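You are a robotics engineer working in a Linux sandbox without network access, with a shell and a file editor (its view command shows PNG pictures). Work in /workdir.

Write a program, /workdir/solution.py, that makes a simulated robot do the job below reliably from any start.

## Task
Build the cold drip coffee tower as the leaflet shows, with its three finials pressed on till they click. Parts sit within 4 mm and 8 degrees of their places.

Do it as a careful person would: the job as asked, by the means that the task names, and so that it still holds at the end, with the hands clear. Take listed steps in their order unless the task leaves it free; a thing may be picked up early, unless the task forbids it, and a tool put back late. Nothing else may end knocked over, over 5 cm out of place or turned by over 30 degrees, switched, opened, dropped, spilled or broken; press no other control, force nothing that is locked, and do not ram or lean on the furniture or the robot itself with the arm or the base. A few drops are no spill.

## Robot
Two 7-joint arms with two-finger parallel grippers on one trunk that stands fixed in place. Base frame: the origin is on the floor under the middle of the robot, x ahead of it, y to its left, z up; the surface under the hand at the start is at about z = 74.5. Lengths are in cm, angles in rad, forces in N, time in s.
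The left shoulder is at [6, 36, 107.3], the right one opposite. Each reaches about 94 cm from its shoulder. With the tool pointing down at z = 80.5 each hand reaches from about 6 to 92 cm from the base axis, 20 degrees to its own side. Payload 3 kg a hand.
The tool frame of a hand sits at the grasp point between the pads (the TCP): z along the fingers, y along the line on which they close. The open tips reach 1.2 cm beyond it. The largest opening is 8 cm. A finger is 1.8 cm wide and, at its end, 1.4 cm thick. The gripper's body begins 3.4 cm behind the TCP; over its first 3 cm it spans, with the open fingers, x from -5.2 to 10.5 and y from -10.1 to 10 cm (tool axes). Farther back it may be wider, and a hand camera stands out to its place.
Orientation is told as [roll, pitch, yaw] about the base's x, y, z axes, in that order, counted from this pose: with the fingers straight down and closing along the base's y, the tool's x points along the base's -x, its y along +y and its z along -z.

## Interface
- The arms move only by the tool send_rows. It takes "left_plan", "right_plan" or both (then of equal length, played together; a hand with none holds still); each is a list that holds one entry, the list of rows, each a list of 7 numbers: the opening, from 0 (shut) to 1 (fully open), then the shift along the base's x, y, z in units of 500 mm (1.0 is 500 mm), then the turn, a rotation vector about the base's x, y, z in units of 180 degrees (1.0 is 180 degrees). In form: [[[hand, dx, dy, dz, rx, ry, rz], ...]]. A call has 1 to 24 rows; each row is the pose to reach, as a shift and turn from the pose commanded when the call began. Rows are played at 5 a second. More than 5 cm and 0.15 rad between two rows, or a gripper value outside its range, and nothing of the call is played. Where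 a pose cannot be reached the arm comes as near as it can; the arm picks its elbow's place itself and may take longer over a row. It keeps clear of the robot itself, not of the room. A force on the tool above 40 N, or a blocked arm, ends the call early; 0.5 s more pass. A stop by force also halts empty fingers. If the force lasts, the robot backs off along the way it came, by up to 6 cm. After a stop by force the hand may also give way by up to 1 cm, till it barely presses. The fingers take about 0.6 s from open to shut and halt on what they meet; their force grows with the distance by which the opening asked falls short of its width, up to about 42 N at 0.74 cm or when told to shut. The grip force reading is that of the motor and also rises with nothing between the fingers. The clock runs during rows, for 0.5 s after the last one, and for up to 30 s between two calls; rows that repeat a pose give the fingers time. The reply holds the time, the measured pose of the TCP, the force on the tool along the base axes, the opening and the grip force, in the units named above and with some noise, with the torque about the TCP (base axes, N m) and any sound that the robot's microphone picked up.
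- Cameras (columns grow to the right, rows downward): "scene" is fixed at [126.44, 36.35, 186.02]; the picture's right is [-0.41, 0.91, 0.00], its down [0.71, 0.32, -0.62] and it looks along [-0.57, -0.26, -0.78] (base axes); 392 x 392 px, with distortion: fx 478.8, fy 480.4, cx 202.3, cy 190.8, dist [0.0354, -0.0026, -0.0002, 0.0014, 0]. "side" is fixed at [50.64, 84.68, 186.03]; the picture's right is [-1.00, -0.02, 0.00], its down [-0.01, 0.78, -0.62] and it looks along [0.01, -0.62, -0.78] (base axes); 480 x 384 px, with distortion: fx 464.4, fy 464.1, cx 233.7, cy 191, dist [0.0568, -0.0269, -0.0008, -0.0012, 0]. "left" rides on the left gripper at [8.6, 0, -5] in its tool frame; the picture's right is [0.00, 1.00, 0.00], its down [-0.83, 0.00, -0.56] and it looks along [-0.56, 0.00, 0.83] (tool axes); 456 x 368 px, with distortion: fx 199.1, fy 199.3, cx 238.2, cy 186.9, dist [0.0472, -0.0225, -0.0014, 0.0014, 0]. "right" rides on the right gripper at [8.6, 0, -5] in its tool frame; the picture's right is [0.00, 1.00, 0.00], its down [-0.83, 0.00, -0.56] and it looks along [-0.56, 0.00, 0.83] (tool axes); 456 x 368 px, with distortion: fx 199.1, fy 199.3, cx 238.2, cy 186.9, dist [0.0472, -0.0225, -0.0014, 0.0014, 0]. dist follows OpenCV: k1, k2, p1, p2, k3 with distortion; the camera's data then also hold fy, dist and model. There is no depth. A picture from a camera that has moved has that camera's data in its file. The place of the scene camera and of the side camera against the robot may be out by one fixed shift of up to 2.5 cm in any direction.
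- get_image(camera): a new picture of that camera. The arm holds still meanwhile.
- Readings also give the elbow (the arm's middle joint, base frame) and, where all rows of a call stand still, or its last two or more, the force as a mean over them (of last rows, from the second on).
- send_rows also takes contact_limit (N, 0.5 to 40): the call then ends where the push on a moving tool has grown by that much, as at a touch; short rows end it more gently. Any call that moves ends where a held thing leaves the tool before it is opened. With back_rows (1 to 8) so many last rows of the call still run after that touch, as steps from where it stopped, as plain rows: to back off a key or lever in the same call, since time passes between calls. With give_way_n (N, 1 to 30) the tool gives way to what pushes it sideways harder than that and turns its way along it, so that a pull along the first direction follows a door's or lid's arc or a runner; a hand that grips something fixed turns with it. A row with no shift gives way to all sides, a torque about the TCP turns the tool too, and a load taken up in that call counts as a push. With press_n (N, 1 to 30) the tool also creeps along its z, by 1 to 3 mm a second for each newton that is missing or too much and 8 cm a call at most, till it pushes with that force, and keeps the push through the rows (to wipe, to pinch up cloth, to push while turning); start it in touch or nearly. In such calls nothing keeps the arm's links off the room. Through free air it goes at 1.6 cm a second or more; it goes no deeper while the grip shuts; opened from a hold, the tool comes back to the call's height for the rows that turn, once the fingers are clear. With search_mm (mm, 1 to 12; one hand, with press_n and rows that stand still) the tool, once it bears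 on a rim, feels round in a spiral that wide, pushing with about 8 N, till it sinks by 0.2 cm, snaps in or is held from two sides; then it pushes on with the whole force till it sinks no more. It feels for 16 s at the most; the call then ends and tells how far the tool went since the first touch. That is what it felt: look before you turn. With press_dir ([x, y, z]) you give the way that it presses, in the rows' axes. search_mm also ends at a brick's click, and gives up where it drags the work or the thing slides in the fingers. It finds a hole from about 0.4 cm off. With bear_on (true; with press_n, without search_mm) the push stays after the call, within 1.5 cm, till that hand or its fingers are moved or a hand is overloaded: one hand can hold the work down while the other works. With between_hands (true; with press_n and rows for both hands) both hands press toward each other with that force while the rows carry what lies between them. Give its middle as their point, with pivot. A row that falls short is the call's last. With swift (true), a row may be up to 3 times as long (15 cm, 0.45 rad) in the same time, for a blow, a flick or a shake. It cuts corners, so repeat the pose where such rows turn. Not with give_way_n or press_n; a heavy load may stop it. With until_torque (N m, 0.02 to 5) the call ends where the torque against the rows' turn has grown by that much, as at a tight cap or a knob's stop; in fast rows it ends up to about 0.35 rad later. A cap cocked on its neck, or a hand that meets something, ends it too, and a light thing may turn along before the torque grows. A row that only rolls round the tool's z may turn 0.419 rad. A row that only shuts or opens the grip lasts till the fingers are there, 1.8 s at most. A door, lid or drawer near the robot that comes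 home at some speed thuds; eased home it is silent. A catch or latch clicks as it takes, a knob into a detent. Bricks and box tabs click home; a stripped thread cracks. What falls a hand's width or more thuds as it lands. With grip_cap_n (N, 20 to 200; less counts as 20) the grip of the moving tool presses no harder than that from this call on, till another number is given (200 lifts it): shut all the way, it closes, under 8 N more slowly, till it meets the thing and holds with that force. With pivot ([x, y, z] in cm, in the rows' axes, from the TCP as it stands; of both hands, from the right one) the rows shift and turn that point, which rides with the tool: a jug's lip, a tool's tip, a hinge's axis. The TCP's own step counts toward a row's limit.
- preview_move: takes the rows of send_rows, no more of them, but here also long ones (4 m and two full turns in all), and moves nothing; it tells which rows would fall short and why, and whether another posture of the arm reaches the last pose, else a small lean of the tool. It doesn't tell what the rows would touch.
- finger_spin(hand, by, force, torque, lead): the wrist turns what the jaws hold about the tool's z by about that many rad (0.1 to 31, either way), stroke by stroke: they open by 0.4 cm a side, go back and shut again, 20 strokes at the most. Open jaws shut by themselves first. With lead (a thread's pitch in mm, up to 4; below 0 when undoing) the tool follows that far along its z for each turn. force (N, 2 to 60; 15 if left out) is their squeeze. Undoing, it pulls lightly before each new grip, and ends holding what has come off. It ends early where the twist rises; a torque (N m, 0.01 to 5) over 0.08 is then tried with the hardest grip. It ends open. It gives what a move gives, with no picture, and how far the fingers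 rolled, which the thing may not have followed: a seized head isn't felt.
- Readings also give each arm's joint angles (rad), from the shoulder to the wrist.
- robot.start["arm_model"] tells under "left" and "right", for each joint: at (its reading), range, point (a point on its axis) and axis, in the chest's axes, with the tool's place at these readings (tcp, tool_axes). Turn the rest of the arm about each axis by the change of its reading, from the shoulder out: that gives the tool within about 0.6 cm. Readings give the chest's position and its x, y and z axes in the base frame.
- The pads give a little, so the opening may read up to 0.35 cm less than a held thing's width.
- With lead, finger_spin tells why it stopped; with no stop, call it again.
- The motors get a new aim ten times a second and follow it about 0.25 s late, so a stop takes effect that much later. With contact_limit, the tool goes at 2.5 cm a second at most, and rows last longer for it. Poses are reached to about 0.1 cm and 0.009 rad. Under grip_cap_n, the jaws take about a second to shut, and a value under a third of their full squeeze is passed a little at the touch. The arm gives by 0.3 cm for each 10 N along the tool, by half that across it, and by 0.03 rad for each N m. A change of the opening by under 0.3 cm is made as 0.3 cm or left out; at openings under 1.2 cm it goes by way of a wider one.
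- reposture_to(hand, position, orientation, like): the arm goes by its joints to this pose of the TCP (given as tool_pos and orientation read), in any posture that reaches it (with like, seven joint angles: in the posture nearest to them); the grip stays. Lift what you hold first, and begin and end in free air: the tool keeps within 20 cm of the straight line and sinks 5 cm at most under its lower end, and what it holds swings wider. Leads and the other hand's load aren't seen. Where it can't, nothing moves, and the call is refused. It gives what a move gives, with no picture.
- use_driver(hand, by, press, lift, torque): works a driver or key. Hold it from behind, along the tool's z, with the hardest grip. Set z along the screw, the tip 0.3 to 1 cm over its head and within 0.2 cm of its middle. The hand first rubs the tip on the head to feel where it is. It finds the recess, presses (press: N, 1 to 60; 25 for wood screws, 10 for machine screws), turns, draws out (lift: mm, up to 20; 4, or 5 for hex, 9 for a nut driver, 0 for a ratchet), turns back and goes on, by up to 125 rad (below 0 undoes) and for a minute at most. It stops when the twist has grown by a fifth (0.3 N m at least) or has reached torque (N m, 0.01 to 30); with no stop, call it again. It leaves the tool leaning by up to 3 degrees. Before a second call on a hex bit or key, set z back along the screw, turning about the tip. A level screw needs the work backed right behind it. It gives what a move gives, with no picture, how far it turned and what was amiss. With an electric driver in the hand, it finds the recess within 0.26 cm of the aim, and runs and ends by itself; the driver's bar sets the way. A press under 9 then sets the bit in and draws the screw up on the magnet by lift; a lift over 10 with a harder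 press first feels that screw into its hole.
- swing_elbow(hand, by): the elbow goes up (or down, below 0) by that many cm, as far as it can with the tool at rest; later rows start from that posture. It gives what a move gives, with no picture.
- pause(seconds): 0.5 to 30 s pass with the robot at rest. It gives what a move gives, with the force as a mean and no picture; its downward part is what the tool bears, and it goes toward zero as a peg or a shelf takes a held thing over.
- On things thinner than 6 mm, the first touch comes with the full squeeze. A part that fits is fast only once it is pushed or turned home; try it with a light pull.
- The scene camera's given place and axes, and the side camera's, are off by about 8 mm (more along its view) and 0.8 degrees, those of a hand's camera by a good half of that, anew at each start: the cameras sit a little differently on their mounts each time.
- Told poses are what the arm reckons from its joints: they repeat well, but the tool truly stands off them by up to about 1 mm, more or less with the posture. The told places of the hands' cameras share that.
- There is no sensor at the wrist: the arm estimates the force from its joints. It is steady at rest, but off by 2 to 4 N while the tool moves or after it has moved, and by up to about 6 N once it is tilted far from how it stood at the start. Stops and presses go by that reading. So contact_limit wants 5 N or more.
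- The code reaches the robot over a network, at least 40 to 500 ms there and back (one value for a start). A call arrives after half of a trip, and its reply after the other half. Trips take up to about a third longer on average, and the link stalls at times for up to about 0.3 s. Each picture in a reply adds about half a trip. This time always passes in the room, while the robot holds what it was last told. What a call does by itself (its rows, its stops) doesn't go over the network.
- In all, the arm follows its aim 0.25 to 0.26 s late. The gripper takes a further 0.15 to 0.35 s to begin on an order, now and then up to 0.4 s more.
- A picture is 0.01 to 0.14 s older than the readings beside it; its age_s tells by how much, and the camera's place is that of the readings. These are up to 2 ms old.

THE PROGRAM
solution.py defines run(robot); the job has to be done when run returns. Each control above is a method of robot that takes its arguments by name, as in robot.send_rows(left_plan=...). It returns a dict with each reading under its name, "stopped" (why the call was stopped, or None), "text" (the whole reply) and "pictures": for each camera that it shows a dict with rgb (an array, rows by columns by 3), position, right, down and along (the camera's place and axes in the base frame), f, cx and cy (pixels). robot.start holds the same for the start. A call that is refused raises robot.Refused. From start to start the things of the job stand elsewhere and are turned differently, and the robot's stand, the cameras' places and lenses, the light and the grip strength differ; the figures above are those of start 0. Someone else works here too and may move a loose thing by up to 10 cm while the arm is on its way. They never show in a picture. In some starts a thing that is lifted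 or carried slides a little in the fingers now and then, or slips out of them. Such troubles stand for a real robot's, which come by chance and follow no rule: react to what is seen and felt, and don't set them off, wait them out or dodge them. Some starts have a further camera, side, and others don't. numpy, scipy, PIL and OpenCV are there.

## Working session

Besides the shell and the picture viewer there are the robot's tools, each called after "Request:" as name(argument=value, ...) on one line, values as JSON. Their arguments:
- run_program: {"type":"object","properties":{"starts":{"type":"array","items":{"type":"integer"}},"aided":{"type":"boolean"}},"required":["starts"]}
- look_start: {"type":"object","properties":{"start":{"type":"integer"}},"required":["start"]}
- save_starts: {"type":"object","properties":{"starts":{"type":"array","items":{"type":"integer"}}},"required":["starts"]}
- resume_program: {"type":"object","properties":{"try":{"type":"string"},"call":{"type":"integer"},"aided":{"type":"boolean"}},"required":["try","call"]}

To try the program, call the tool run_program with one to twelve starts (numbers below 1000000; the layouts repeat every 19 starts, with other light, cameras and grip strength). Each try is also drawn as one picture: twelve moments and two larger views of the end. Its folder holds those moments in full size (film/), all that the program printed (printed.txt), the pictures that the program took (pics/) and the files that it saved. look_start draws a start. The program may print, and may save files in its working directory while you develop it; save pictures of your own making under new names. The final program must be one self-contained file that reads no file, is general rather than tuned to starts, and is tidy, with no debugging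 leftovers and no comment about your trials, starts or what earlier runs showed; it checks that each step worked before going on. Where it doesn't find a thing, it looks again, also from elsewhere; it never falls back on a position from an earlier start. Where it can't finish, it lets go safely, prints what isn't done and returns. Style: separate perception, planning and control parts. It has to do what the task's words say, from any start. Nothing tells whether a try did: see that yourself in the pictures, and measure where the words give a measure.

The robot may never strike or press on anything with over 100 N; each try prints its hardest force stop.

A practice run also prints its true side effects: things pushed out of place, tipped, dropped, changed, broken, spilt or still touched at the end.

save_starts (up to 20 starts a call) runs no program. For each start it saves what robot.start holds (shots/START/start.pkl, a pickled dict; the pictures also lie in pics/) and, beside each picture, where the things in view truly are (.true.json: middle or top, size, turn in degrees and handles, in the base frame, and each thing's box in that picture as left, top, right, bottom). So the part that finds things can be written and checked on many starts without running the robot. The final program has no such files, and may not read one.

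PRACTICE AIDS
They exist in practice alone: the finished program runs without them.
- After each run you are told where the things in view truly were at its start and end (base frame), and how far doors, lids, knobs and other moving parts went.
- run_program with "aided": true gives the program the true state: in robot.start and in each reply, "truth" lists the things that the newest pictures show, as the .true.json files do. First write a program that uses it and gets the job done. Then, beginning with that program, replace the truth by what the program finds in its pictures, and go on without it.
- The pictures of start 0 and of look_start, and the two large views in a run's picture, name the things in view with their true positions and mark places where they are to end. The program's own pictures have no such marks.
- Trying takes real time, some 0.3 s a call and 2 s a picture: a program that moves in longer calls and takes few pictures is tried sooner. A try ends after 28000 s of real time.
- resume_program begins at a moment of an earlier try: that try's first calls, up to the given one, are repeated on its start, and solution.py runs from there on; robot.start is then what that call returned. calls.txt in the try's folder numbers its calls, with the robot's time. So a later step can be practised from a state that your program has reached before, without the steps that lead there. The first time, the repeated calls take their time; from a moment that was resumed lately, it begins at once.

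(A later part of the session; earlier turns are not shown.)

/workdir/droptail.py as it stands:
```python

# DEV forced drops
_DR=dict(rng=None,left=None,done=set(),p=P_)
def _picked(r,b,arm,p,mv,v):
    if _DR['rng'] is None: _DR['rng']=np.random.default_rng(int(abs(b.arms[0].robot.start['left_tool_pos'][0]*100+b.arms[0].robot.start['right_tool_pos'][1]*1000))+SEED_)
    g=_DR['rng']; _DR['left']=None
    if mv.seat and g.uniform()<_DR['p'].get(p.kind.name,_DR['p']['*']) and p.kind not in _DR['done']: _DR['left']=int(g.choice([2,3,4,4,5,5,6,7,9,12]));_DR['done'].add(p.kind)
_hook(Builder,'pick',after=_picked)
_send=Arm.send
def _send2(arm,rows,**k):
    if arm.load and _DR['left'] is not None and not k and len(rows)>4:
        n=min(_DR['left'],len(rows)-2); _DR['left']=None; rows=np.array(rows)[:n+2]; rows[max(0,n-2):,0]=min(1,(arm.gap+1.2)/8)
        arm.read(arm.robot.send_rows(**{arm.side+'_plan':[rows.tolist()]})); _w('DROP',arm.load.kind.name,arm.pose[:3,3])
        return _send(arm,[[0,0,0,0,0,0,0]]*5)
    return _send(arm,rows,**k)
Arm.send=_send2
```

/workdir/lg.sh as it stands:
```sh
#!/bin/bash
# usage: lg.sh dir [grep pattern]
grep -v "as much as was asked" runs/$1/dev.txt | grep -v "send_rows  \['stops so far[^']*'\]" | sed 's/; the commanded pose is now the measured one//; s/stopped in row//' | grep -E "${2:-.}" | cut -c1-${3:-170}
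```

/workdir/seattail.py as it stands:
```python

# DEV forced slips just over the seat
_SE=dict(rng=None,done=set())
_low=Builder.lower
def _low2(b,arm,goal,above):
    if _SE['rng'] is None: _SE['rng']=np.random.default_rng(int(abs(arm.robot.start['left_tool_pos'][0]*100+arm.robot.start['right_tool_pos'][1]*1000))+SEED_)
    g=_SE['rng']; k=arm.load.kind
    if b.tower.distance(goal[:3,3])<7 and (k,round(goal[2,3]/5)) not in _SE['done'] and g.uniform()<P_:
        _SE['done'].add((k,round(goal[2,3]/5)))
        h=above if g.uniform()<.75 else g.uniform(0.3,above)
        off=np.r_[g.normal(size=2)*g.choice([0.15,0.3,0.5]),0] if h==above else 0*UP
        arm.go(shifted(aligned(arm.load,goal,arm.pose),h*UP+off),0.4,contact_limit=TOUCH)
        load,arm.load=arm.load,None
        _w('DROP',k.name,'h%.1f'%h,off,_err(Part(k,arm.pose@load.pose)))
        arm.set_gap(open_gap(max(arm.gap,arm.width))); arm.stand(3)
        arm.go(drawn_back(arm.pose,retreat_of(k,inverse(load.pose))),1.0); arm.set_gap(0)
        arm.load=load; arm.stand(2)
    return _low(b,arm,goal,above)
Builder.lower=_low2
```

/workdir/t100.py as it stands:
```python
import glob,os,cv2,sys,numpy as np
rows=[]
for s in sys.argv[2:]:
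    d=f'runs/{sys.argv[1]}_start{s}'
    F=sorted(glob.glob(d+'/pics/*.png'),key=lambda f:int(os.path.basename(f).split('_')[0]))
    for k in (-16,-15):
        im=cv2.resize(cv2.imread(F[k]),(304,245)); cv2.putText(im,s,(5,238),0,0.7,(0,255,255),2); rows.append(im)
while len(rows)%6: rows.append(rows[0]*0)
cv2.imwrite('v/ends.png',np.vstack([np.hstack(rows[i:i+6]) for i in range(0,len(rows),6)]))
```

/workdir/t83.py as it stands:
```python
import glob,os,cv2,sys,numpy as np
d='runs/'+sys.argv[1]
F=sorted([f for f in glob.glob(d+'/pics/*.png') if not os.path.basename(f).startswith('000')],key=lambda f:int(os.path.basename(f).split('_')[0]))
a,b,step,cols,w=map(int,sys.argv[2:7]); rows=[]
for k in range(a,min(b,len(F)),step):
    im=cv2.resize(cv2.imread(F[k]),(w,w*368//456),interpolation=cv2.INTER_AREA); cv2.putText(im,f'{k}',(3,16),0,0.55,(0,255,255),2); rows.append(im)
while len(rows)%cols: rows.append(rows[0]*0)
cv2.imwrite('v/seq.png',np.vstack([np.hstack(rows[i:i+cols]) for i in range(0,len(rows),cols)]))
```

Request:
run_program(starts=[160,161,162,163,164,165,166,167,168,169,170,171])

```text
start 160: the program ran to its end; ended at 1250 s after 755 calls; force stops 0; side effects: none; picture: runs/055_start160/film.png
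truly, at the start (base frame, cm): drip tower base middle [37.6, 3.0, 76.3], turned -87.0 degrees; drip carafe middle [41.5, 24.0, 79.3], turned -87.0 degrees; short tower post middle [52.6, 31.2, 81.8], turned -87.0 degrees; long tower post middle [51.6, -13.1, 82.4], turned -91.0 degrees; short tower post middle [52.8, 26.7, 81.8], turned -87.0 degrees; long tower post middle [51.5, -17.6, 82.4], turned -91.0 degrees; short tower post middle [53.1, 22.2, 81.8], turned -87.0 degrees; long tower post middle [51.4, -22.1, 82.4], turned -91.0 degrees; tower deck middle [35.7, 37.4, 77.1], turned -87.0 degrees; tower deck middle [34.7, -28.9, 77.1], turned -91.0 degrees; grounds glass middle [58.6, 38.1, 77.7], turned -5.0 degrees; filter stone middle [32.5, 23.5, 79.1], turned -87.0 degrees; water flask middle [54.8, -28.2, 80.4], turned 72.0 degrees; flask lid middle [44.8, -15.8, 77.0], turned -91.0 degrees; finial middle [28.1, -18.1, 76.5], turned -111.0 degrees; finial middle [29.2, -10.8, 76.5], turned 21.0 degrees
truly, at the end (base frame, cm): drip tower base middle [37.6, 3.0, 76.3], turned -87.0 degrees; drip carafe middle [37.6, 3.0, 80.5], turned -109.0 degrees; short tower post middle [34.2, 8.2, 83.0], turned -99.0 degrees; long tower post middle [34.8, -2.5, 94.9], turned -92.0 degrees; short tower post middle [34.8, -2.5, 83.0], turned -81.0 degrees; long tower post middle [43.7, 3.3, 94.9], turned -86.0 degrees; short tower post middle [43.8, 3.3, 83.0], turned -59.0 degrees; long tower post middle [34.3, 8.2, 94.9], turned -78.0 degrees; tower deck middle [37.7, 3.0, 87.6], turned -87.0 degrees; tower deck middle [37.6, 3.0, 100.6], turned 153.0 degrees; grounds glass middle [37.7, 3.0, 89.8], turned -80.0 degrees; filter stone middle [37.7, 3.0,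 92.0], turned -85.0 degrees; water flask middle [37.7, 3.0, 102.9], turned 78.0 degrees; flask lid middle [37.7, 3.1, 109.5], turned -92.0 degrees; finial middle [34.3, 8.2, 102.1], turned -97.0 degrees; finial middle [34.8, -2.5, 102.1], turned 22.0 degrees
The tower is built.

start 161: the program ran to its end; ended at 1257 s after 794 calls; force stops 0; side effects: none; picture: runs/055_start161/film.png
truly, at the start (base frame, cm): drip tower base middle [39.2, 0.9, 76.3], turned 63.0 degrees; drip carafe middle [43.2, 20.8, 79.3], turned -93.0 degrees; short tower post middle [55.1, 26.6, 81.8], turned -96.0 degrees; long tower post middle [54.9, -17.1, 82.4], turned -94.0 degrees; short tower post middle [54.8, 22.1, 81.8], turned -93.0 degrees; long tower post middle [54.6, -21.6, 82.4], turned -94.0 degrees; short tower post middle [54.6, 17.6, 81.8], turned -93.0 degrees; long tower post middle [54.3, -26.0, 82.4], turned -94.0 degrees; tower deck middle [39.1, 34.8, 77.1], turned -93.0 degrees; tower deck middle [37.3, -32.1, 77.1], turned -94.0 degrees; grounds glass middle [60.9, 28.1, 77.3], turned 21.0 degrees; filter stone middle [27.9, 21.6, 78.6], turned 172.0 degrees; water flask middle [47.8, -25.4, 78.8], turned 14.0 degrees; flask lid middle [45.9, -17.9, 77.0], turned -95.0 degrees; finial middle [27.3, -19.0, 75.5], turned -158.0 degrees; finial middle [39.5, -17.3, 76.5], turned -127.0 degrees
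truly, at the end (base frame, cm): drip tower base middle [39.2, 0.9, 76.3], turned 63.0 degrees; drip carafe middle [39.3, 0.9, 80.5], turned -94.0 degrees; short tower post middle [39.5, -5.3, 83.0], turned -128.0 degrees; long tower post middle [39.5, -5.3, 94.9], turned -89.0 degrees; short tower post middle [33.7, 3.7, 83.0], turned -54.0 degrees; long tower post middle [33.7, 3.7, 94.9], turned -94.0 degrees; short tower post middle [44.5, 4.3, 83.0], turned -148.0 degrees; long tower post middle [44.4, 4.3, 94.9], turned -113.0 degrees; tower deck middle [39.3, 0.9, 100.6], turned -57.0 degrees; tower deck middle [39.3, 1.0, 87.6], turned -57.0 degrees; grounds glass middle [39.3, 1.0, 89.8], turned 46.0 degrees; filter stone middle [39.3, 1.0, 92.0], turned 171.0 degrees; water flask middle [39.2, 0.9, 102.9], turned 32.0 degrees; flask lid middle [39.2, 0.9, 109.5], turned -90.0 degrees; finial middle [44.4, 4.3, 102.1], turned -157.0 degrees; finial middle [39.5, -5.3, 102.1], turned -92.0 degrees
Trying again: the right arm finds no way to the filter stone
Trying again: the right arm finds no way to the filter stone
Trying again: the right arm finds no way to the flask
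The tower is built.

start 162: the program ran to its end; ended at 1516 s after 995 calls; force stops 1, the hardest at 40 N; side effects: none; picture: runs/055_start162/film.png
truly, at the start (base frame, cm): drip tower base middle [45.7, -1.3, 76.3], turned -104.0 degrees; drip carafe middle [49.8, 16.6, 79.3], turned 157.0 degrees; short tower post middle [58.7, 27.2, 81.8], turned -93.0 degrees; long tower post middle [58.0, -18.0, 82.4], turned -90.0 degrees; short tower post middle [58.4, 22.7, 81.8], turned -93.0 degrees; long tower post middle [58.0, -22.5, 82.4], turned -90.0 degrees; short tower post middle [58.2, 18.2, 81.8], turned -93.0 degrees; long tower post middle [58.0, -27.0, 82.4], turned -90.0 degrees; tower deck middle [42.6, 35.3, 77.1], turned -93.0 degrees; tower deck middle [41.5, -34.2, 77.1], turned -90.0 degrees; grounds glass middle [59.7, 32.8, 79.9], turned -87.0 degrees; filter stone middle [37.7, 18.4, 79.1], turned 167.0 degrees; water flask middle [72.1, -41.8, 77.5], turned 73.0 degrees; flask lid middle [49.5, -20.5, 77.0], turned -90.0 degrees; finial middle [47.5, -13.1, 75.5], turned 19.0 degrees; finial middle [39.3, -20.6, 76.5], turned -90.0 degrees
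truly, at the end (base frame, cm): drip tower base middle [45.7, -1.3, 76.3], turned -104.0 degrees; drip carafe middle [45.7, -1.3, 80.5], turned 138.0 degrees; short tower post middle [41.4, -5.7, 83.0], turned 29.0 degrees; long tower post middle [41.4, -5.7, 95.0], turned -94.0 degrees; short tower post middle [51.7, -2.8, 83.0], turned -144.0 degrees; long tower post middle [51.8, -2.8, 94.9], turned -106.0 degrees; short tower post middle [43.9, 4.7, 83.0], turned -101.0 degrees; long tower post middle [43.9, 4.6, 94.9], turned -74.0 degrees; tower deck middle [45.7, -1.3, 100.6], turned -104.0 degrees; tower deck middle [45.7, -1.3, 87.6], turned -104.0 degrees; grounds glass middle [45.7, -1.2, 89.8], turned -90.0 degrees; filter stone middle [45.8, -1.2, 92.0], turned 167.0 degrees; water flask middle [45.8, -1.4, 102.9], turned 58.0 degrees; flask lid middle [45.7, -1.3, 109.5], turned -87.0 degrees; finial middle [51.8, -2.8, 102.1], turned 35.0 degrees; finial middle [41.4, -5.7, 102.1], turned -90.0 degrees
Trying again: the short post slipped out of the left hand
Trying again: the short post slipped out of the left hand
Trying again: the short post slipped out of the left hand
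Trying again: no grip was found for the short post
Trying again: no grip was found for the short post
Trying again: no grip was found for the short post
Trying again: no grip was found for the short post
Trying again: no grip was found for the short post
Trying again: no grip was found for the short post
Trying again: no grip was found for the short post
Trying again: no grip was found for the short post
Trying again: no grip was found for the short post
The tower is built.

start 163: the program ran to its end; ended at 1384 s after 727 calls; force stops 0; side effects: none; picture: runs/055_start163/film.png
truly, at the start (base frame, cm): drip tower base middle [54.4, 5.7, 76.3], turned -26.0 degrees; drip carafe middle [59.6, 24.3, 79.3], turned -136.0 degrees; short tower post middle [65.9, 32.5, 81.8], turned -89.0 degrees; long tower post middle [69.7, -13.1, 82.4], turned -91.0 degrees; short tower post middle [66.0, 28.0, 81.8], turned -89.0 degrees; long tower post middle [69.6, -17.6, 82.4], turned -91.0 degrees; short tower post middle [66.1, 23.5, 81.8], turned -89.0 degrees; long tower post middle [69.5, -22.1, 82.4], turned -91.0 degrees; tower deck middle [49.2, 39.3, 77.1], turned -89.0 degrees; tower deck middle [52.8, -29.0, 77.1], turned -91.0 degrees; grounds glass middle [68.2, 47.4, 79.9], turned -125.0 degrees; filter stone middle [46.7, 27.1, 79.1], turned 89.0 degrees; water flask middle [71.4, -40.7, 80.4], turned 97.0 degrees; flask lid middle [61.1, -15.5, 77.0], turned -91.0 degrees; finial middle [39.3, -15.5, 75.5], turned 94.0 degrees; finial middle [54.4, -15.2, 76.5], turned -157.0 degrees
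truly, at the end (base frame, cm): drip tower base middle [54.4, 5.8, 76.3], turned -26.0 degrees; drip carafe middle [54.4, 5.7, 80.5], turned -142.0 degrees; short tower post middle [48.2, 5.3, 83.0], turned -64.0 degrees; long tower post middle [57.9, 0.7, 94.9], turned -83.0 degrees; short tower post middle [57.1, 11.3, 83.0], turned -89.0 degrees; long tower post middle [48.2, 5.3, 94.9], turned -83.0 degrees; short tower post middle [57.9, 0.7, 83.0], turned -79.0 degrees; long tower post middle [57.1, 11.3, 95.0], turned -95.0 degrees; tower deck middle [54.4, 5.8, 100.6], turned -146.0 degrees; tower deck middle [54.4, 5.8, 87.6], turned 94.0 degrees; grounds glass middle [54.4, 5.8, 89.8], turned -152.0 degrees; filter stone middle [54.4, 5.8, 92.0], turned 89.0 degrees; water flask middle [54.4, 5.8, 102.9], turned 102.0 degrees; flask lid middle [54.4, 5.9, 109.5], turned -91.0 degrees; finial middle [57.9, 0.7, 102.1], turned 136.0 degrees; finial middle [57.1, 11.3, 102.1], turned -158.0 degrees
Trying again: the lid has been moved
The tower is built.

start 164: the program ran to its end; ended at 1116 s after 756 calls; force stops 0; side effects: none; picture: runs/055_start164/film.png
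truly, at the start (base frame, cm): drip tower base middle [42.3, -4.4, 76.3], turned -179.0 degrees; drip carafe middle [50.7, 16.3, 79.3], turned 58.0 degrees; short tower post middle [57.2, 22.3, 81.8], turned -91.0 degrees; long tower post middle [57.8, -22.3, 82.4], turned -85.0 degrees; short tower post middle [57.1, 17.8, 81.8], turned -91.0 degrees; long tower post middle [58.2, -26.8, 82.4], turned -85.0 degrees; short tower post middle [57.0, 13.3, 81.8], turned -91.0 degrees; long tower post middle [58.6, -31.2, 82.4], turned -85.0 degrees; tower deck middle [40.8, 29.8, 77.1], turned -91.0 degrees; tower deck middle [42.9, -40.0, 77.1], turned -85.0 degrees; grounds glass middle [60.4, 36.7, 79.9], turned -47.0 degrees; filter stone middle [40.4, 16.8, 79.1], turned 32.0 degrees; water flask middle [60.2, -49.3, 80.4], turned -103.0 degrees; flask lid middle [49.6, -25.6, 77.0], turned -85.0 degrees; finial middle [30.7, -23.5, 75.5], turned 101.0 degrees; finial middle [39.8, -28.5, 76.5], turned -85.0 degrees
truly, at the end (base frame, cm): drip tower base middle [42.3, -4.4, 76.3], turned -179.0 degrees; drip carafe middle [42.3, -4.5, 80.5], turned 42.0 degrees; short tower post middle [42.3, -10.6, 83.0], turned -123.0 degrees; long tower post middle [36.9, -1.4, 94.9], turned -81.0 degrees; short tower post middle [36.9, -1.4, 83.0], turned -52.0 degrees; long tower post middle [42.3, -10.7, 94.9], turned -79.0 degrees; short tower post middle [47.6, -1.3, 83.0], turned -156.0 degrees; long tower post middle [47.6, -1.2, 94.9], turned -93.0 degrees; tower deck middle [42.3, -4.4, 100.6], turned -59.0 degrees; tower deck middle [42.3, -4.4, 87.6], turned -59.0 degrees; grounds glass middle [42.4, -4.5, 89.8], turned -50.0 degrees; filter stone middle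 [42.4, -4.6, 92.0], turned 23.0 degrees; water flask middle [42.3, -4.4, 102.9], turned -104.0 degrees; flask lid middle [42.3, -4.3, 109.5], turned -80.0 degrees; finial middle [42.3, -10.7, 102.1], turned 14.0 degrees; finial middle [47.6, -1.2, 102.1], turned -85.0 degrees
Trying again: the deck slipped out of the left hand
The tower is built.

start 165: the program ran to its end; ended at 1119 s after 721 calls; force stops 0; side effects: none; picture: runs/055_start165/film.png
truly, at the start (base frame, cm): drip tower base middle [60.7, 8.8, 76.3], turned -103.0 degrees; drip carafe middle [67.1, 24.8, 79.3], turned -110.0 degrees; short tower post middle [75.4, 36.8, 81.8], turned -81.0 degrees; long tower post middle [73.0, -8.0, 82.4], turned -90.0 degrees; short tower post middle [76.1, 32.4, 81.8], turned -81.0 degrees; long tower post middle [73.0, -12.5, 82.4], turned -90.0 degrees; short tower post middle [76.9, 28.0, 81.8], turned -81.0 degrees; long tower post middle [73.0, -17.0, 82.4], turned -90.0 degrees; tower deck middle [58.0, 41.3, 77.1], turned -81.0 degrees; tower deck middle [56.5, -24.2, 77.1], turned -90.0 degrees; grounds glass middle [85.3, 46.4, 77.3], turned -80.0 degrees; filter stone middle [56.2, 27.1, 79.1], turned -81.0 degrees; water flask middle [75.3, -34.3, 80.4], turned -114.0 degrees; flask lid middle [64.5, -10.5, 77.0], turned -90.0 degrees; finial middle [57.0, -8.0, 76.5], turned -90.0 degrees; finial middle [54.5, -12.5, 76.5], turned -90.0 degrees
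truly, at the end (base frame, cm): drip tower base middle [60.7, 8.8, 76.3], turned -103.0 degrees; drip carafe middle [60.7, 8.8, 80.5], turned -134.0 degrees; short tower post middle [66.7, 7.4, 83.0], turned -58.0 degrees; long tower post middle [56.5, 4.3, 94.9], turned -86.0 degrees; short tower post middle [56.4, 4.3, 83.0], turned -86.0 degrees; long tower post middle [66.7, 7.4, 94.9], turned -98.0 degrees; short tower post middle [58.9, 14.7, 83.0], turned -89.0 degrees; long tower post middle [58.9, 14.8, 94.9], turned -48.0 degrees; tower deck middle [60.6, 8.8, 87.6], turned -103.0 degrees; tower deck middle [60.7, 8.9, 100.6], turned -103.0 degrees; grounds glass middle [60.7, 8.8, 89.8], turned 55.0 degrees; filter stone middle [60.7, 8.8, 92.0], turned -80.0 degrees; water flask middle [60.7, 8.9, 102.9], turned -109.0 degrees; flask lid middle [60.7, 9.0, 109.5], turned -91.0 degrees; finial middle [56.5, 4.3, 102.1], turned -90.0 degrees; finial middle [58.9, 14.8, 102.1], turned -90.0 degrees
The tower is built.

start 166: the program ran to its end; ended at 1506 s after 866 calls; force stops 0; side effects: none; picture: runs/055_start166/film.png
truly, at the start (base frame, cm): drip tower base middle [43.7, 2.8, 76.3], turned 178.0 degrees; drip carafe middle [49.5, 26.8, 79.3], turned -95.0 degrees; short tower post middle [61.6, 32.2, 81.8], turned -95.0 degrees; long tower post middle [58.0, -13.0, 82.4], turned -90.0 degrees; short tower post middle [61.1, 27.7, 81.8], turned -95.0 degrees; long tower post middle [58.0, -17.5, 82.4], turned -90.0 degrees; short tower post middle [60.7, 23.2, 81.8], turned -95.0 degrees; long tower post middle [58.0, -22.0, 82.4], turned -90.0 degrees; tower deck middle [45.8, 40.9, 77.1], turned -95.0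 degrees; tower deck middle [41.5, -29.2, 77.1], turned -90.0 degrees; grounds glass middle [61.1, 43.3, 80.1], turned -95.0 degrees; filter stone middle [40.8, 24.3, 79.1], turned 76.0 degrees; water flask middle [71.1, -28.4, 77.5], turned 107.0 degrees; flask lid middle [49.5, -15.5, 77.0], turned -90.0 degrees; finial middle [53.5, -9.4, 75.5], turned 44.0 degrees; finial middle [42.4, -18.0, 76.5], turned 110.0 degrees
truly, at the end (base frame, cm): drip tower base middle [43.7, 2.8, 76.3], turned 178.0 degrees; drip carafe middle [43.6, 2.7, 80.5], turned -71.0 degrees; short tower post middle [38.4, 6.0, 83.0], turned -173.0 degrees; long tower post middle [43.5, -3.4, 94.9], turned -93.0 degrees; short tower post middle [43.5, -3.5, 83.0], turned -125.0 degrees; long tower post middle [49.1, 5.7, 94.9], turned -94.0 degrees; short tower post middle [49.1, 5.7, 83.0], turned -142.0 degrees; long tower post middle [38.4, 6.0, 94.9], turned -94.0 degrees; tower deck middle [43.7, 2.7, 100.6], turned -62.0 degrees; tower deck middle [43.7, 2.7, 87.6], turned 178.0 degrees; grounds glass middle [43.7, 2.6, 89.8], turned -96.0 degrees; filter stone middle [43.7, 2.7, 92.0], turned 76.0 degrees; water flask middle [43.7, 2.7, 102.9], turned 73.0 degrees; flask lid middle [43.7, 2.7, 109.5], turned -88.0 degrees; finial middle [38.4, 6.0, 102.1], turned 42.0 degrees; finial middle [49.1, 5.7, 102.1], turned 110.0 degrees
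Trying again: the carafe slipped out of the left hand
Trying again: the short post slipped out of the left hand
Trying again: the long post slipped out of the right hand
The tower is built.

start 167: the program ran to its end; ended at 1314 s after 723 calls; force stops 0; side effects: none; picture: runs/055_start167/film.png
truly, at the start (base frame, cm): drip tower base middle [52.6, 9.2, 76.3], turned -103.0 degrees; drip carafe middle [56.4, 29.7, 79.3], turned 67.0 degrees; short tower post middle [65.2, 35.0, 81.8], turned -95.0 degrees; long tower post middle [63.0, -8.0, 82.4], turned -90.0 degrees; short tower post middle [64.8, 30.5, 81.8], turned -95.0 degrees; long tower post middle [63.0, -12.5, 82.4], turned -90.0 degrees; short tower post middle [64.4, 26.0, 81.8], turned -95.0 degrees; long tower post middle [63.0, -17.0, 82.4], turned -90.0 degrees; tower deck middle [49.4, 43.5, 77.1], turned -95.0 degrees; tower deck middle [46.5, -24.2, 77.1], turned -90.0 degrees; grounds glass middle [60.9, 55.3, 77.7], turned 154.0 degrees; filter stone middle [40.0, 29.9, 79.1], turned 146.0 degrees; water flask middle [63.3, -35.4, 80.4], turned 16.0 degrees; flask lid middle [54.5, -10.5, 77.0], turned -90.0 degrees; finial middle [58.5, -3.1, 75.5], turned -10.0 degrees; finial middle [44.4, -14.1, 76.5], turned -93.0 degrees
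truly, at the end (base frame, cm): drip tower base middle [52.6, 9.2, 76.3], turned -103.0 degrees; drip carafe middle [52.6, 9.1, 80.5], turned 62.0 degrees; short tower post middle [58.6, 7.8, 83.0], turned -65.0 degrees; long tower post middle [48.4, 4.7, 94.9], turned -88.0 degrees; short tower post middle [48.4, 4.6, 83.0], turned -140.0 degrees; long tower post middle [58.6, 7.8, 94.9], turned -109.0 degrees; short tower post middle [50.8, 15.1, 83.0], turned -102.0 degrees; long tower post middle [50.8, 15.2, 94.9], turned -52.0 degrees; tower deck middle [52.7, 9.2, 87.6], turned -103.0 degrees; tower deck middle [52.6, 9.2, 100.6], turned 137.0 degrees; grounds glass middle [52.6, 9.1, 89.8], turned 89.0 degrees; filter stone middle [52.7, 9.1, 92.0], turned 148.0 degrees; water flask middle [52.6, 9.3, 102.9], turned 22.0 degrees; flask lid middle [52.6, 9.3, 109.5], turned -87.0 degrees; finial middle [58.6, 7.8, 102.1], turned 22.0 degrees; finial middle [50.8, 15.2, 102.1], turned -88.0 degrees
The tower is built.

start 168: the program ran to its end; ended at 1178 s after 717 calls; force stops 0; side effects: none; picture: runs/055_start168/film.png
truly, at the start (base frame, cm): drip tower base middle [57.2, 10.9, 76.3], turned -155.0 degrees; drip carafe middle [63.0, 30.7, 79.3], turned -135.0 degrees; short tower post middle [70.4, 37.7, 81.8], turned -88.0 degrees; long tower post middle [72.7, -8.5, 82.4], turned -91.0 degrees; short tower post middle [70.6, 33.2, 81.8], turned -88.0 degrees; long tower post middle [72.6, -13.0, 82.4], turned -91.0 degrees; short tower post middle [70.7, 28.7, 81.8], turned -88.0 degrees; long tower post middle [72.6, -17.5, 82.4], turned -91.0 degrees; tower deck middle [53.7, 44.3, 77.1], turned -88.0 degrees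; tower deck middle [55.9, -24.4, 77.1], turned -91.0 degrees; grounds glass middle [77.1, 47.1, 77.8], turned -18.0 degrees; filter stone middle [46.9, 28.8, 79.1], turned 117.0 degrees; water flask middle [69.5, -34.5, 80.4], turned -115.0 degrees; flask lid middle [65.6, -10.9, 77.0], turned -173.0 degrees; finial middle [56.7, -8.2, 76.5], turned -91.0 degrees; finial middle [55.0, -12.3, 76.5], turned 84.0 degrees
truly, at the end (base frame, cm): drip tower base middle [57.2, 10.9, 76.3], turned -155.0 degrees; drip carafe middle [57.3, 11.0, 80.5], turned -164.0 degrees; short tower post middle [51.0, 11.4, 83.0], turned -77.0 degrees; long tower post middle [59.9, 5.3, 94.9], turned -89.0 degrees; short tower post middle [60.8, 16.1, 83.0], turned -101.0 degrees; long tower post middle [51.0, 11.4, 94.9], turned -82.0 degrees; short tower post middle [59.9, 5.4, 83.0], turned -83.0 degrees; long tower post middle [60.8, 16.1, 94.9], turned -101.0 degrees; tower deck middle [57.2, 11.0, 100.6], turned -154.0 degrees; tower deck middle [57.3, 11.0, 87.6], turned 86.0 degrees; grounds glass middle [57.3, 10.9, 89.8], turned 22.0 degrees; filter stone middle [57.3, 10.9, 92.0], turned 118.0 degrees; water flask middle [57.3, 11.0, 102.9], turned -119.0 degrees; flask lid middle [57.3, 11.0, 109.5], turned -177.0 degrees; finial middle [59.9, 5.3, 102.1], turned -91.0 degrees; finial middle [51.0, 11.4, 102.1], turned 84.0 degrees
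The tower is built.

start 169: the program ran to its end; ended at 1198 s after 791 calls; force stops 0; side effects: none; picture: runs/055_start169/film.png
truly, at the start (base frame, cm): drip tower base middle [57.5, 4.5, 76.3], turned -126.0 degrees; drip carafe middle [63.7, 23.3, 79.3], turned -58.0 degrees; short tower post middle [73.6, 32.6, 81.8], turned -90.0 degrees; long tower post middle [73.0, -13.0, 82.4], turned -90.0 degrees; short tower post middle [73.6, 28.1, 81.8], turned -90.0 degrees; long tower post middle [73.0, -17.5, 82.4], turned -90.0 degrees; short tower post middle [73.5, 23.6, 81.8], turned -90.0 degrees; long tower post middle [73.0, -22.0, 82.4], turned -90.0 degrees; tower deck middle [57.1, 39.9, 77.1], turned -90.0 degrees; tower deck middle [56.5, -29.2, 77.1], turned -90.0 degrees; grounds glass middle [82.2, 49.2, 77.3], turned 119.0 degrees; filter stone middle [51.8, 24.4, 79.1], turned 92.0 degrees; water flask middle [76.7, -36.9, 80.4], turned 159.0 degrees; flask lid middle [64.5, -15.5, 77.0], turned -90.0 degrees; finial middle [58.2, -18.1, 76.5], turned -40.0 degrees; finial middle [52.9, -10.9, 76.5], turned 119.0 degrees
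truly, at the end (base frame, cm): drip tower base middle [57.5, 4.5, 76.3], turned -126.0 degrees; drip carafe middle [57.5, 4.5, 80.5], turned -53.0 degrees; short tower post middle [51.9, 2.0, 83.0], turned -13.0 degrees; long tower post middle [62.6, 0.9, 94.9], turned -86.0 degrees; short tower post middle [62.6, 0.9, 83.0], turned -29.0 degrees; long tower post middle [51.9, 2.0, 94.9], turned -66.0 degrees; short tower post middle [58.1, 10.6, 83.0], turned -103.0 degrees; long tower post middle [58.1, 10.6, 94.9], turned -69.0 degrees; tower deck middle [57.5, 4.5, 100.6], turned -126.0 degrees; tower deck middle [57.6, 4.5, 87.6], turned -126.0 degrees; grounds glass middle [57.7, 4.5, 89.8], turned 151.0 degrees; filter stone middle [57.8, 4.5, 92.0], turned 97.0 degrees; water flask middle [57.6, 4.5, 102.9], turned 158.0 degrees; flask lid middle [57.6, 4.6, 109.5], turned -85.0 degrees; finial middle [51.9, 2.0, 102.1], turned -40.0 degrees; finial middle [62.6, 0.9, 102.1], turned 119.0 degrees
Trying again: the short post slipped out of the left hand
The tower is built.

start 170: the program ran to its end; ended at 1226 s after 773 calls; force stops 0; side effects: none; picture: runs/055_start170/film.png
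truly, at the start (base frame, cm): drip tower base middle [49.8, 16.0, 76.3], turned -97.0 degrees; drip carafe middle [50.8, 31.5, 79.3], turned -75.0 degrees; short tower post middle [60.5, 42.2, 81.8], turned -93.0 degrees; long tower post middle [65.6, -4.6, 82.4], turned -96.0 degrees; short tower post middle [60.3, 37.7, 81.8], turned -93.0 degrees; long tower post middle [65.1, -9.1, 82.4], turned -96.0 degrees; short tower post middle [60.1, 33.2, 81.8], turned -93.0 degrees; long tower post middle [64.7, -13.6, 82.4], turned -96.0 degrees; tower deck middle [44.3, 50.1, 77.1], turned -93.0 degrees; tower deck middle [47.5, -19.0, 77.1], turned -96.0 degrees; grounds glass middle [63.5, 48.3, 79.9], turned -83.0 degrees; filter stone middle [42.3, 29.5, 78.6], turned 94.0 degrees; water flask middle [75.7, -28.6, 77.5], turned -114.0 degrees; flask lid middle [56.9, -6.2, 77.0], turned -96.0 degrees; finial middle [45.8, 5.0, 75.5], turned -179.0 degrees; finial middle [44.5, -4.9, 76.5], turned 98.0 degrees
truly, at the end (base frame, cm): drip tower base middle [49.7, 16.1, 76.3], turned -97.0 degrees; drip carafe middle [49.7, 16.2, 80.5], turned -72.0 degrees; short tower post middle [55.9, 15.5, 83.0], turned -150.0 degrees; long tower post middle [46.0, 11.2, 94.9], turned -94.0 degrees; short tower post middle [46.0, 11.2, 83.0], turned -127.0 degrees; long tower post middle [47.2, 21.9, 94.9], turned -98.0 degrees; short tower post middle [47.2, 21.9, 83.0], turned -92.0 degrees; long tower post middle [55.9, 15.4, 94.9], turned -95.0 degrees; tower deck middle [49.7, 16.2, 100.6], turned -96.0 degrees; tower deck middle [49.7, 16.1, 87.6], turned -96.0 degrees; grounds glass middle [49.7, 16.1, 89.8], turned -79.0 degrees; filter stone middle [49.7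, 16.1, 92.0], turned 93.0 degrees; water flask middle [49.7, 16.2, 102.9], turned -75.0 degrees; flask lid middle [49.7, 16.2, 109.5], turned -93.0 degrees; finial middle [55.9, 15.4, 102.1], turned 71.0 degrees; finial middle [47.2, 21.9, 102.1], turned 98.0 degrees
Trying again: the lid has been moved
The tower is built.

start 171: the program ran to its end; ended at 1200 s after 718 calls; force stops 0; side effects: none; picture: runs/055_start171/film.png
truly, at the start (base frame, cm): drip tower base middle [44.1, 3.4, 76.3], turned 85.0 degrees; drip carafe middle [51.9, 23.2, 79.3], turned -86.0 degrees; short tower post middle [62.9, 30.4, 81.8], turned -86.0 degrees; long tower post middle [63.0, -14.3, 82.4], turned -96.0 degrees; short tower post middle [63.2, 25.9, 81.8], turned -86.0 degrees; long tower post middle [62.5, -18.8, 82.4], turned -96.0 degrees; short tower post middle [63.5, 21.4, 81.8], turned -86.0 degrees; long tower post middle [62.0, -23.2, 82.4], turned -96.0 degrees; tower deck middle [46.0, 36.5, 77.1], turned -86.0 degrees; tower deck middle [44.8, -28.6, 77.1], turned -96.0 degrees; grounds glass middle [74.6, 38.3, 77.3], turned 104.0 degrees; filter stone middle [36.3, 23.6, 78.6], turned 28.0 degrees; water flask middle [65.1, -33.0, 80.4], turned 3.0 degrees; flask lid middle [54.3, -15.8, 77.0], turned -96.0 degrees; finial middle [46.0, -10.5, 76.5], turned -60.0 degrees; finial middle [41.7, -16.2, 76.5], turned -90.0 degrees
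truly, at the end (base frame, cm): drip tower base middle [52.5, 6.5, 76.3], turned 81.0 degrees; drip carafe middle [52.6, 6.5, 80.5], turned -91.0 degrees; short tower post middle [46.4, 7.4, 83.0], turned -81.0 degrees; long tower post middle [54.8, 0.7, 94.9], turned -100.0 degrees; short tower post middle [56.4, 11.3, 83.0], turned -119.0 degrees; long tower post middle [46.4, 7.4, 94.9], turned -82.0 degrees; short tower post middle [54.8, 0.7, 83.0], turned -80.0 degrees; long tower post middle [56.4, 11.4, 94.9], turned -104.0 degrees; tower deck middle [52.6, 6.5, 100.6], turned -159.0 degrees; tower deck middle [52.5, 6.5, 87.6], turned 82.0 degrees; grounds glass middle [52.6, 6.5, 89.8], turned 165.0 degrees; filter stone middle [52.6, 6.6, 92.0], turned 25.0 degrees; water flask middle [52.6, 6.6, 102.9], turned 13.0 degrees; flask lid middle [52.6, 6.7, 109.5], turned -98.0 degrees; finial middle [54.8, 0.7, 102.1], turned -60.0 degrees; finial middle [46.4, 7.4, 102.1], turned -89.0 degrees
The tower is built.
```

```bash
cd /workdir && md5sum solution.py; head -3 runs/055_start162/calls.txt | cut -c1-250; grep -n -i "force\|stop" runs/055_start162/calls.txt | cut -c1-220 | head -20; python t100.py 055 160 161 162 163 164 165 166 167 168 169 170 171
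```

```text
f00f6d9af29dd7b5a5c7c9cda8bb010c  solution.py
1 1.0 s send_rows
2 2.3 s send_rows
3 2.4 s preview_move
```

View /workdir/v/ends.png

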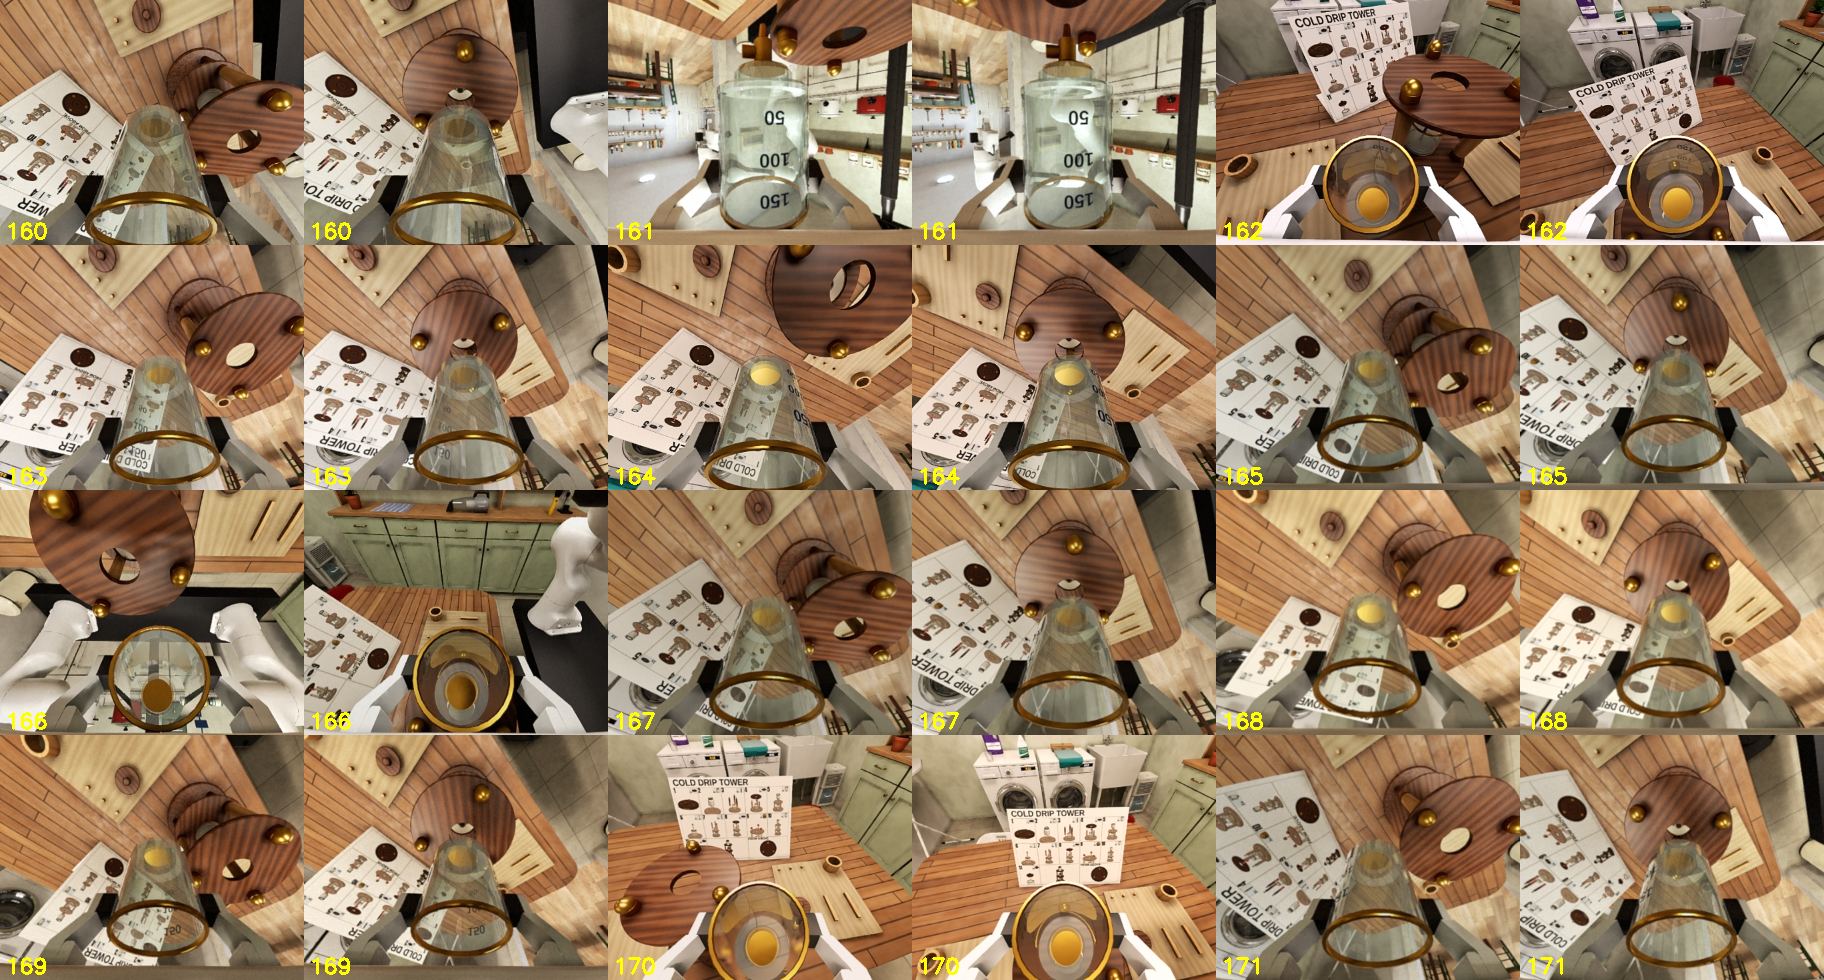

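```bash
cd /workdir && n=$(ls runs/055_start161/pics/*.png | grep -v /000 | wc -l); python t83.py 055_start161 $((n-19)) $((n-7)) 1 6 240; python - <<'E'
L=[l.split() for l in open('runs/055_start162/calls.txt')]
# runs of >=6 consecutive send_rows, with their durations
k=0
while k<len(L):
    j=k
    while j<len(L) and L[j][3]=='send_rows': j+=1
    if j-k>=6: print(L[k][0],L[k][1],[round(float(L[i][1])-float(L[i-1][1]),1) for i in range(k,j)])
    k=j+1
print(set(len(l) for l in L))
E
ls runs/055_start162/film | head -20
```

```text
{4}
00_0s.png
01_41s.png
02_115s.png
03_173s.png
04_244s.png
05_347s.png
06_539s.png
07_746s.png
08_918s.png
09_1076s.png
10_1326s.png
11_1516s.png
```

View /workdir/v/seq.png

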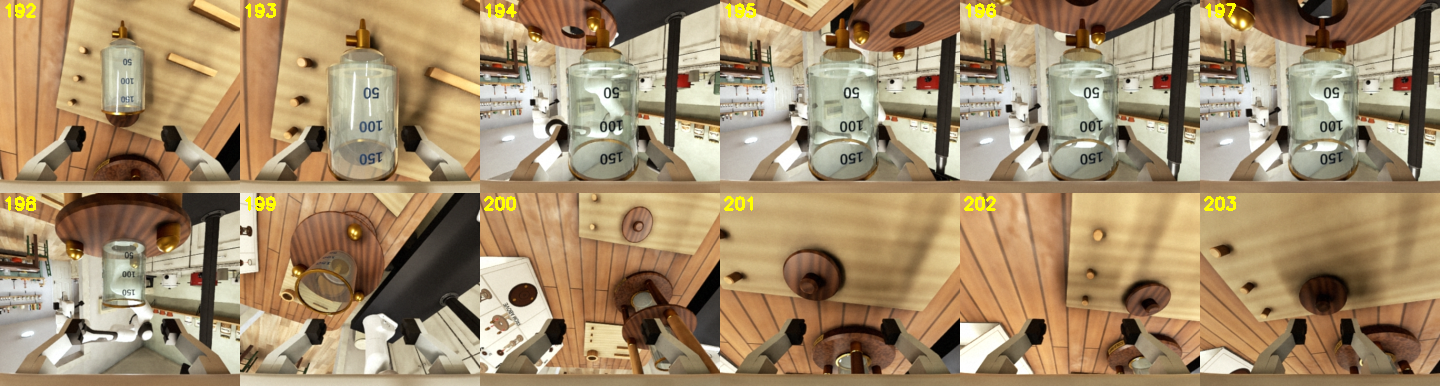

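View /workdir/runs/055_start162/film.png

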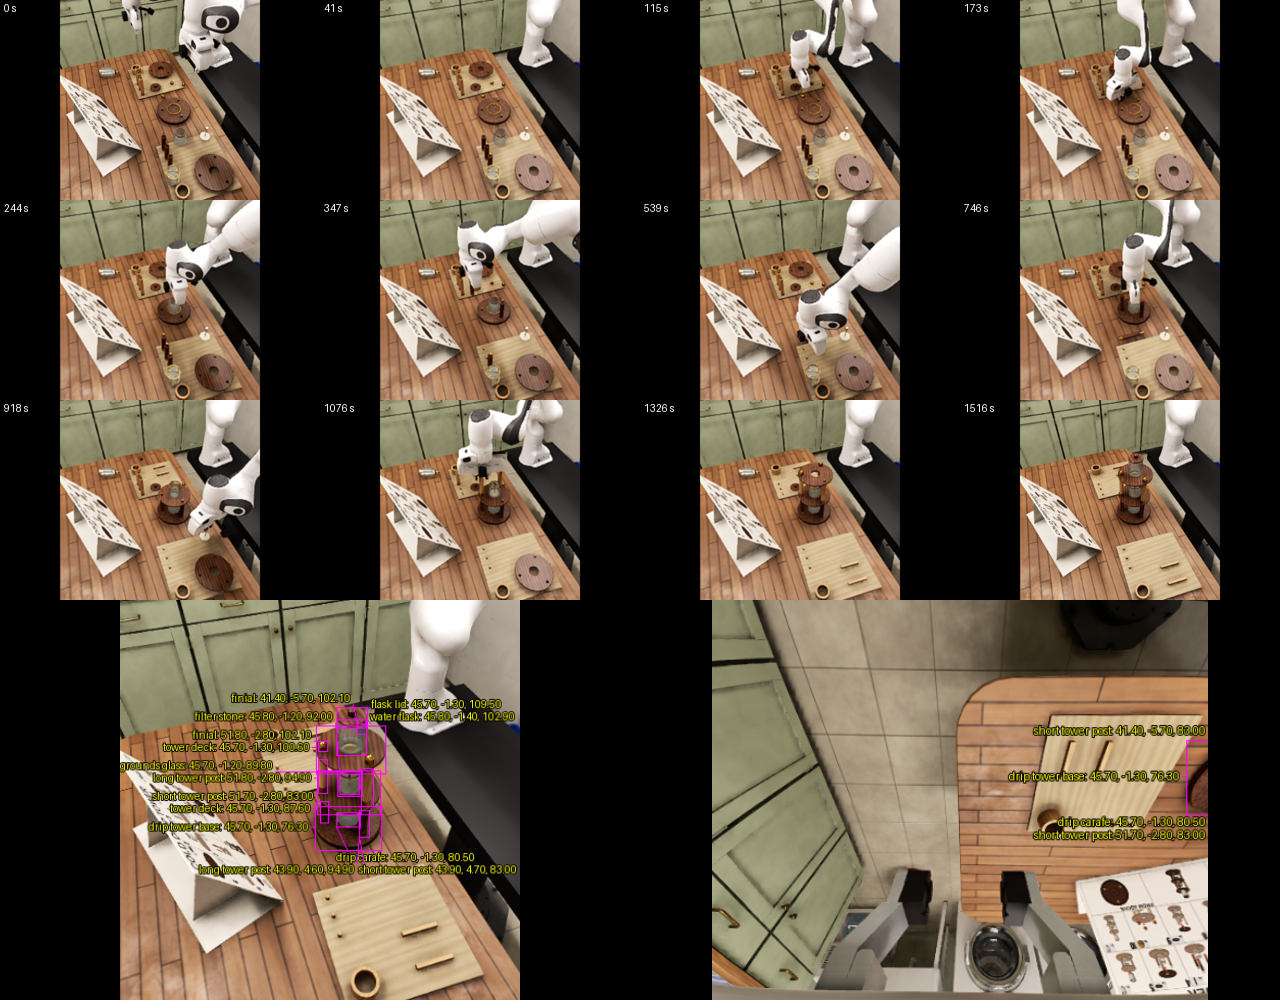

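```bash
cd /workdir; python mk.py dev
```

```text
(no output)
```

Request:
run_program(starts=[162], aided=true)

```text
start 162: the program ran to its end; ended at 1099 s after 750 calls; force stops 0; side effects: none; picture: runs/056_start162/film.png
truly, at the start (base frame, cm): drip tower base middle [45.7, -1.3, 76.3], turned -104.0 degrees; drip carafe middle [49.8, 16.6, 79.3], turned 157.0 degrees; short tower post middle [58.7, 27.2, 81.8], turned -93.0 degrees; long tower post middle [58.0, -18.0, 82.4], turned -90.0 degrees; short tower post middle [58.4, 22.7, 81.8], turned -93.0 degrees; long tower post middle [58.0, -22.5, 82.4], turned -90.0 degrees; short tower post middle [58.2, 18.2, 81.8], turned -93.0 degrees; long tower post middle [58.0, -27.0, 82.4], turned -90.0 degrees; tower deck middle [42.6, 35.3, 77.1], turned -93.0 degrees; tower deck middle [41.5, -34.2, 77.1], turned -90.0 degrees; grounds glass middle [59.7, 32.8, 79.9], turned -87.0 degrees; filter stone middle [37.7, 18.4, 79.1], turned 167.0 degrees; water flask middle [72.1, -41.8, 77.5], turned 73.0 degrees; flask lid middle [49.5, -20.5, 77.0], turned -90.0 degrees; finial middle [47.5, -13.1, 75.5], turned 19.0 degrees; finial middle [39.3, -20.6, 76.5], turned -90.0 degrees
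truly, at the end (base frame, cm): drip tower base middle [45.6, -1.2, 76.3], turned -104.0 degrees; drip carafe middle [45.6, -1.2, 80.5], turned 124.0 degrees; short tower post middle [41.3, -5.7, 83.0], turned -115.0 degrees; long tower post middle [41.3, -5.6, 94.9], turned -82.0 degrees; short tower post middle [51.6, -2.7, 83.0], turned -20.0 degrees; long tower post middle [51.7, -2.6, 94.9], turned -107.0 degrees; short tower post middle [43.8, 4.8, 83.0], turned -96.0 degrees; long tower post middle [43.9, 4.8, 94.9], turned -43.0 degrees; tower deck middle [45.6, -1.2, 100.6], turned -104.0 degrees; tower deck middle [45.6, -1.2, 87.6], turned 16.0 degrees; grounds glass middle [45.6, -1.2, 89.8], turned -95.0 degrees; filter stone middle [45.6, -1.2, 92.0], turned 167.0 degrees; water flask middle [45.6, -1.2, 102.9], turned 49.0 degrees; flask lid middle [45.5, -1.2, 109.5], turned -88.0 degrees; finial middle [51.7, -2.6, 102.1], turned 25.0 degrees; finial middle [41.3, -5.6, 102.1], turned -89.0 degrees
The tower is built.
```

```bash
cd /workdir && python mk.py final && md5sum solution.py; d=$(ls runs | grep start162 | tail -1); echo $d; ./lg.sh $d "force|MISHAP|DRAG|dragged|BLOCKER.* [a-z]+$" 210 | head -50
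```

```text
f00f6d9af29dd7b5a5c7c9cda8bb010c  solution.py
056_start162
```

```bash
cd /workdir; md5sum solution.py; python - <<'E'
L=[l.split() for l in open('runs/055_start162/calls.txt')]
s='';p=0
for k,l in enumerate(L):
    t=float(l[1])
    if 480<t<830:
        c={'send_rows':'s','preview_move':'p','get_image':'I','swing_elbow':'e','reposture_to':'R'}[l[3]]
        if len(s)==0 or k%40==0: s+=f'\n{l[0]} {t:.0f}s '
        s+=c
print(s)
E
cat > probe.py <<'E'
def run(robot):
    print([line[:200] for line in robot.start["text"].splitlines() if "stop" in line or "heard" in line])
    print({k: robot.start[k] for k in robot.start if k.endswith(("tool_pos", "_force", "finger_gap")) and "gripper" not in k})
E
cp probe.py solution.py
```

```text
f00f6d9af29dd7b5a5c7c9cda8bb010c  solution.py

338 482s spsssspspsIpsIpsIpssssp
361 525s spsIpsIpsIpsssspspsIpsIpsIpsssspspsIpsIp
401 589s sIpsssspspsIpsIpsIpsssssepspsIepsIpsIpss
441 670s sssepspsIepsIpsIpsssssepspsIpsIpsIpspsIe
481 743s psIpsIpsIsIsspssIpsIpssIsIssssIepsIpsIps
521 808s IpssIsIsspssIp
```

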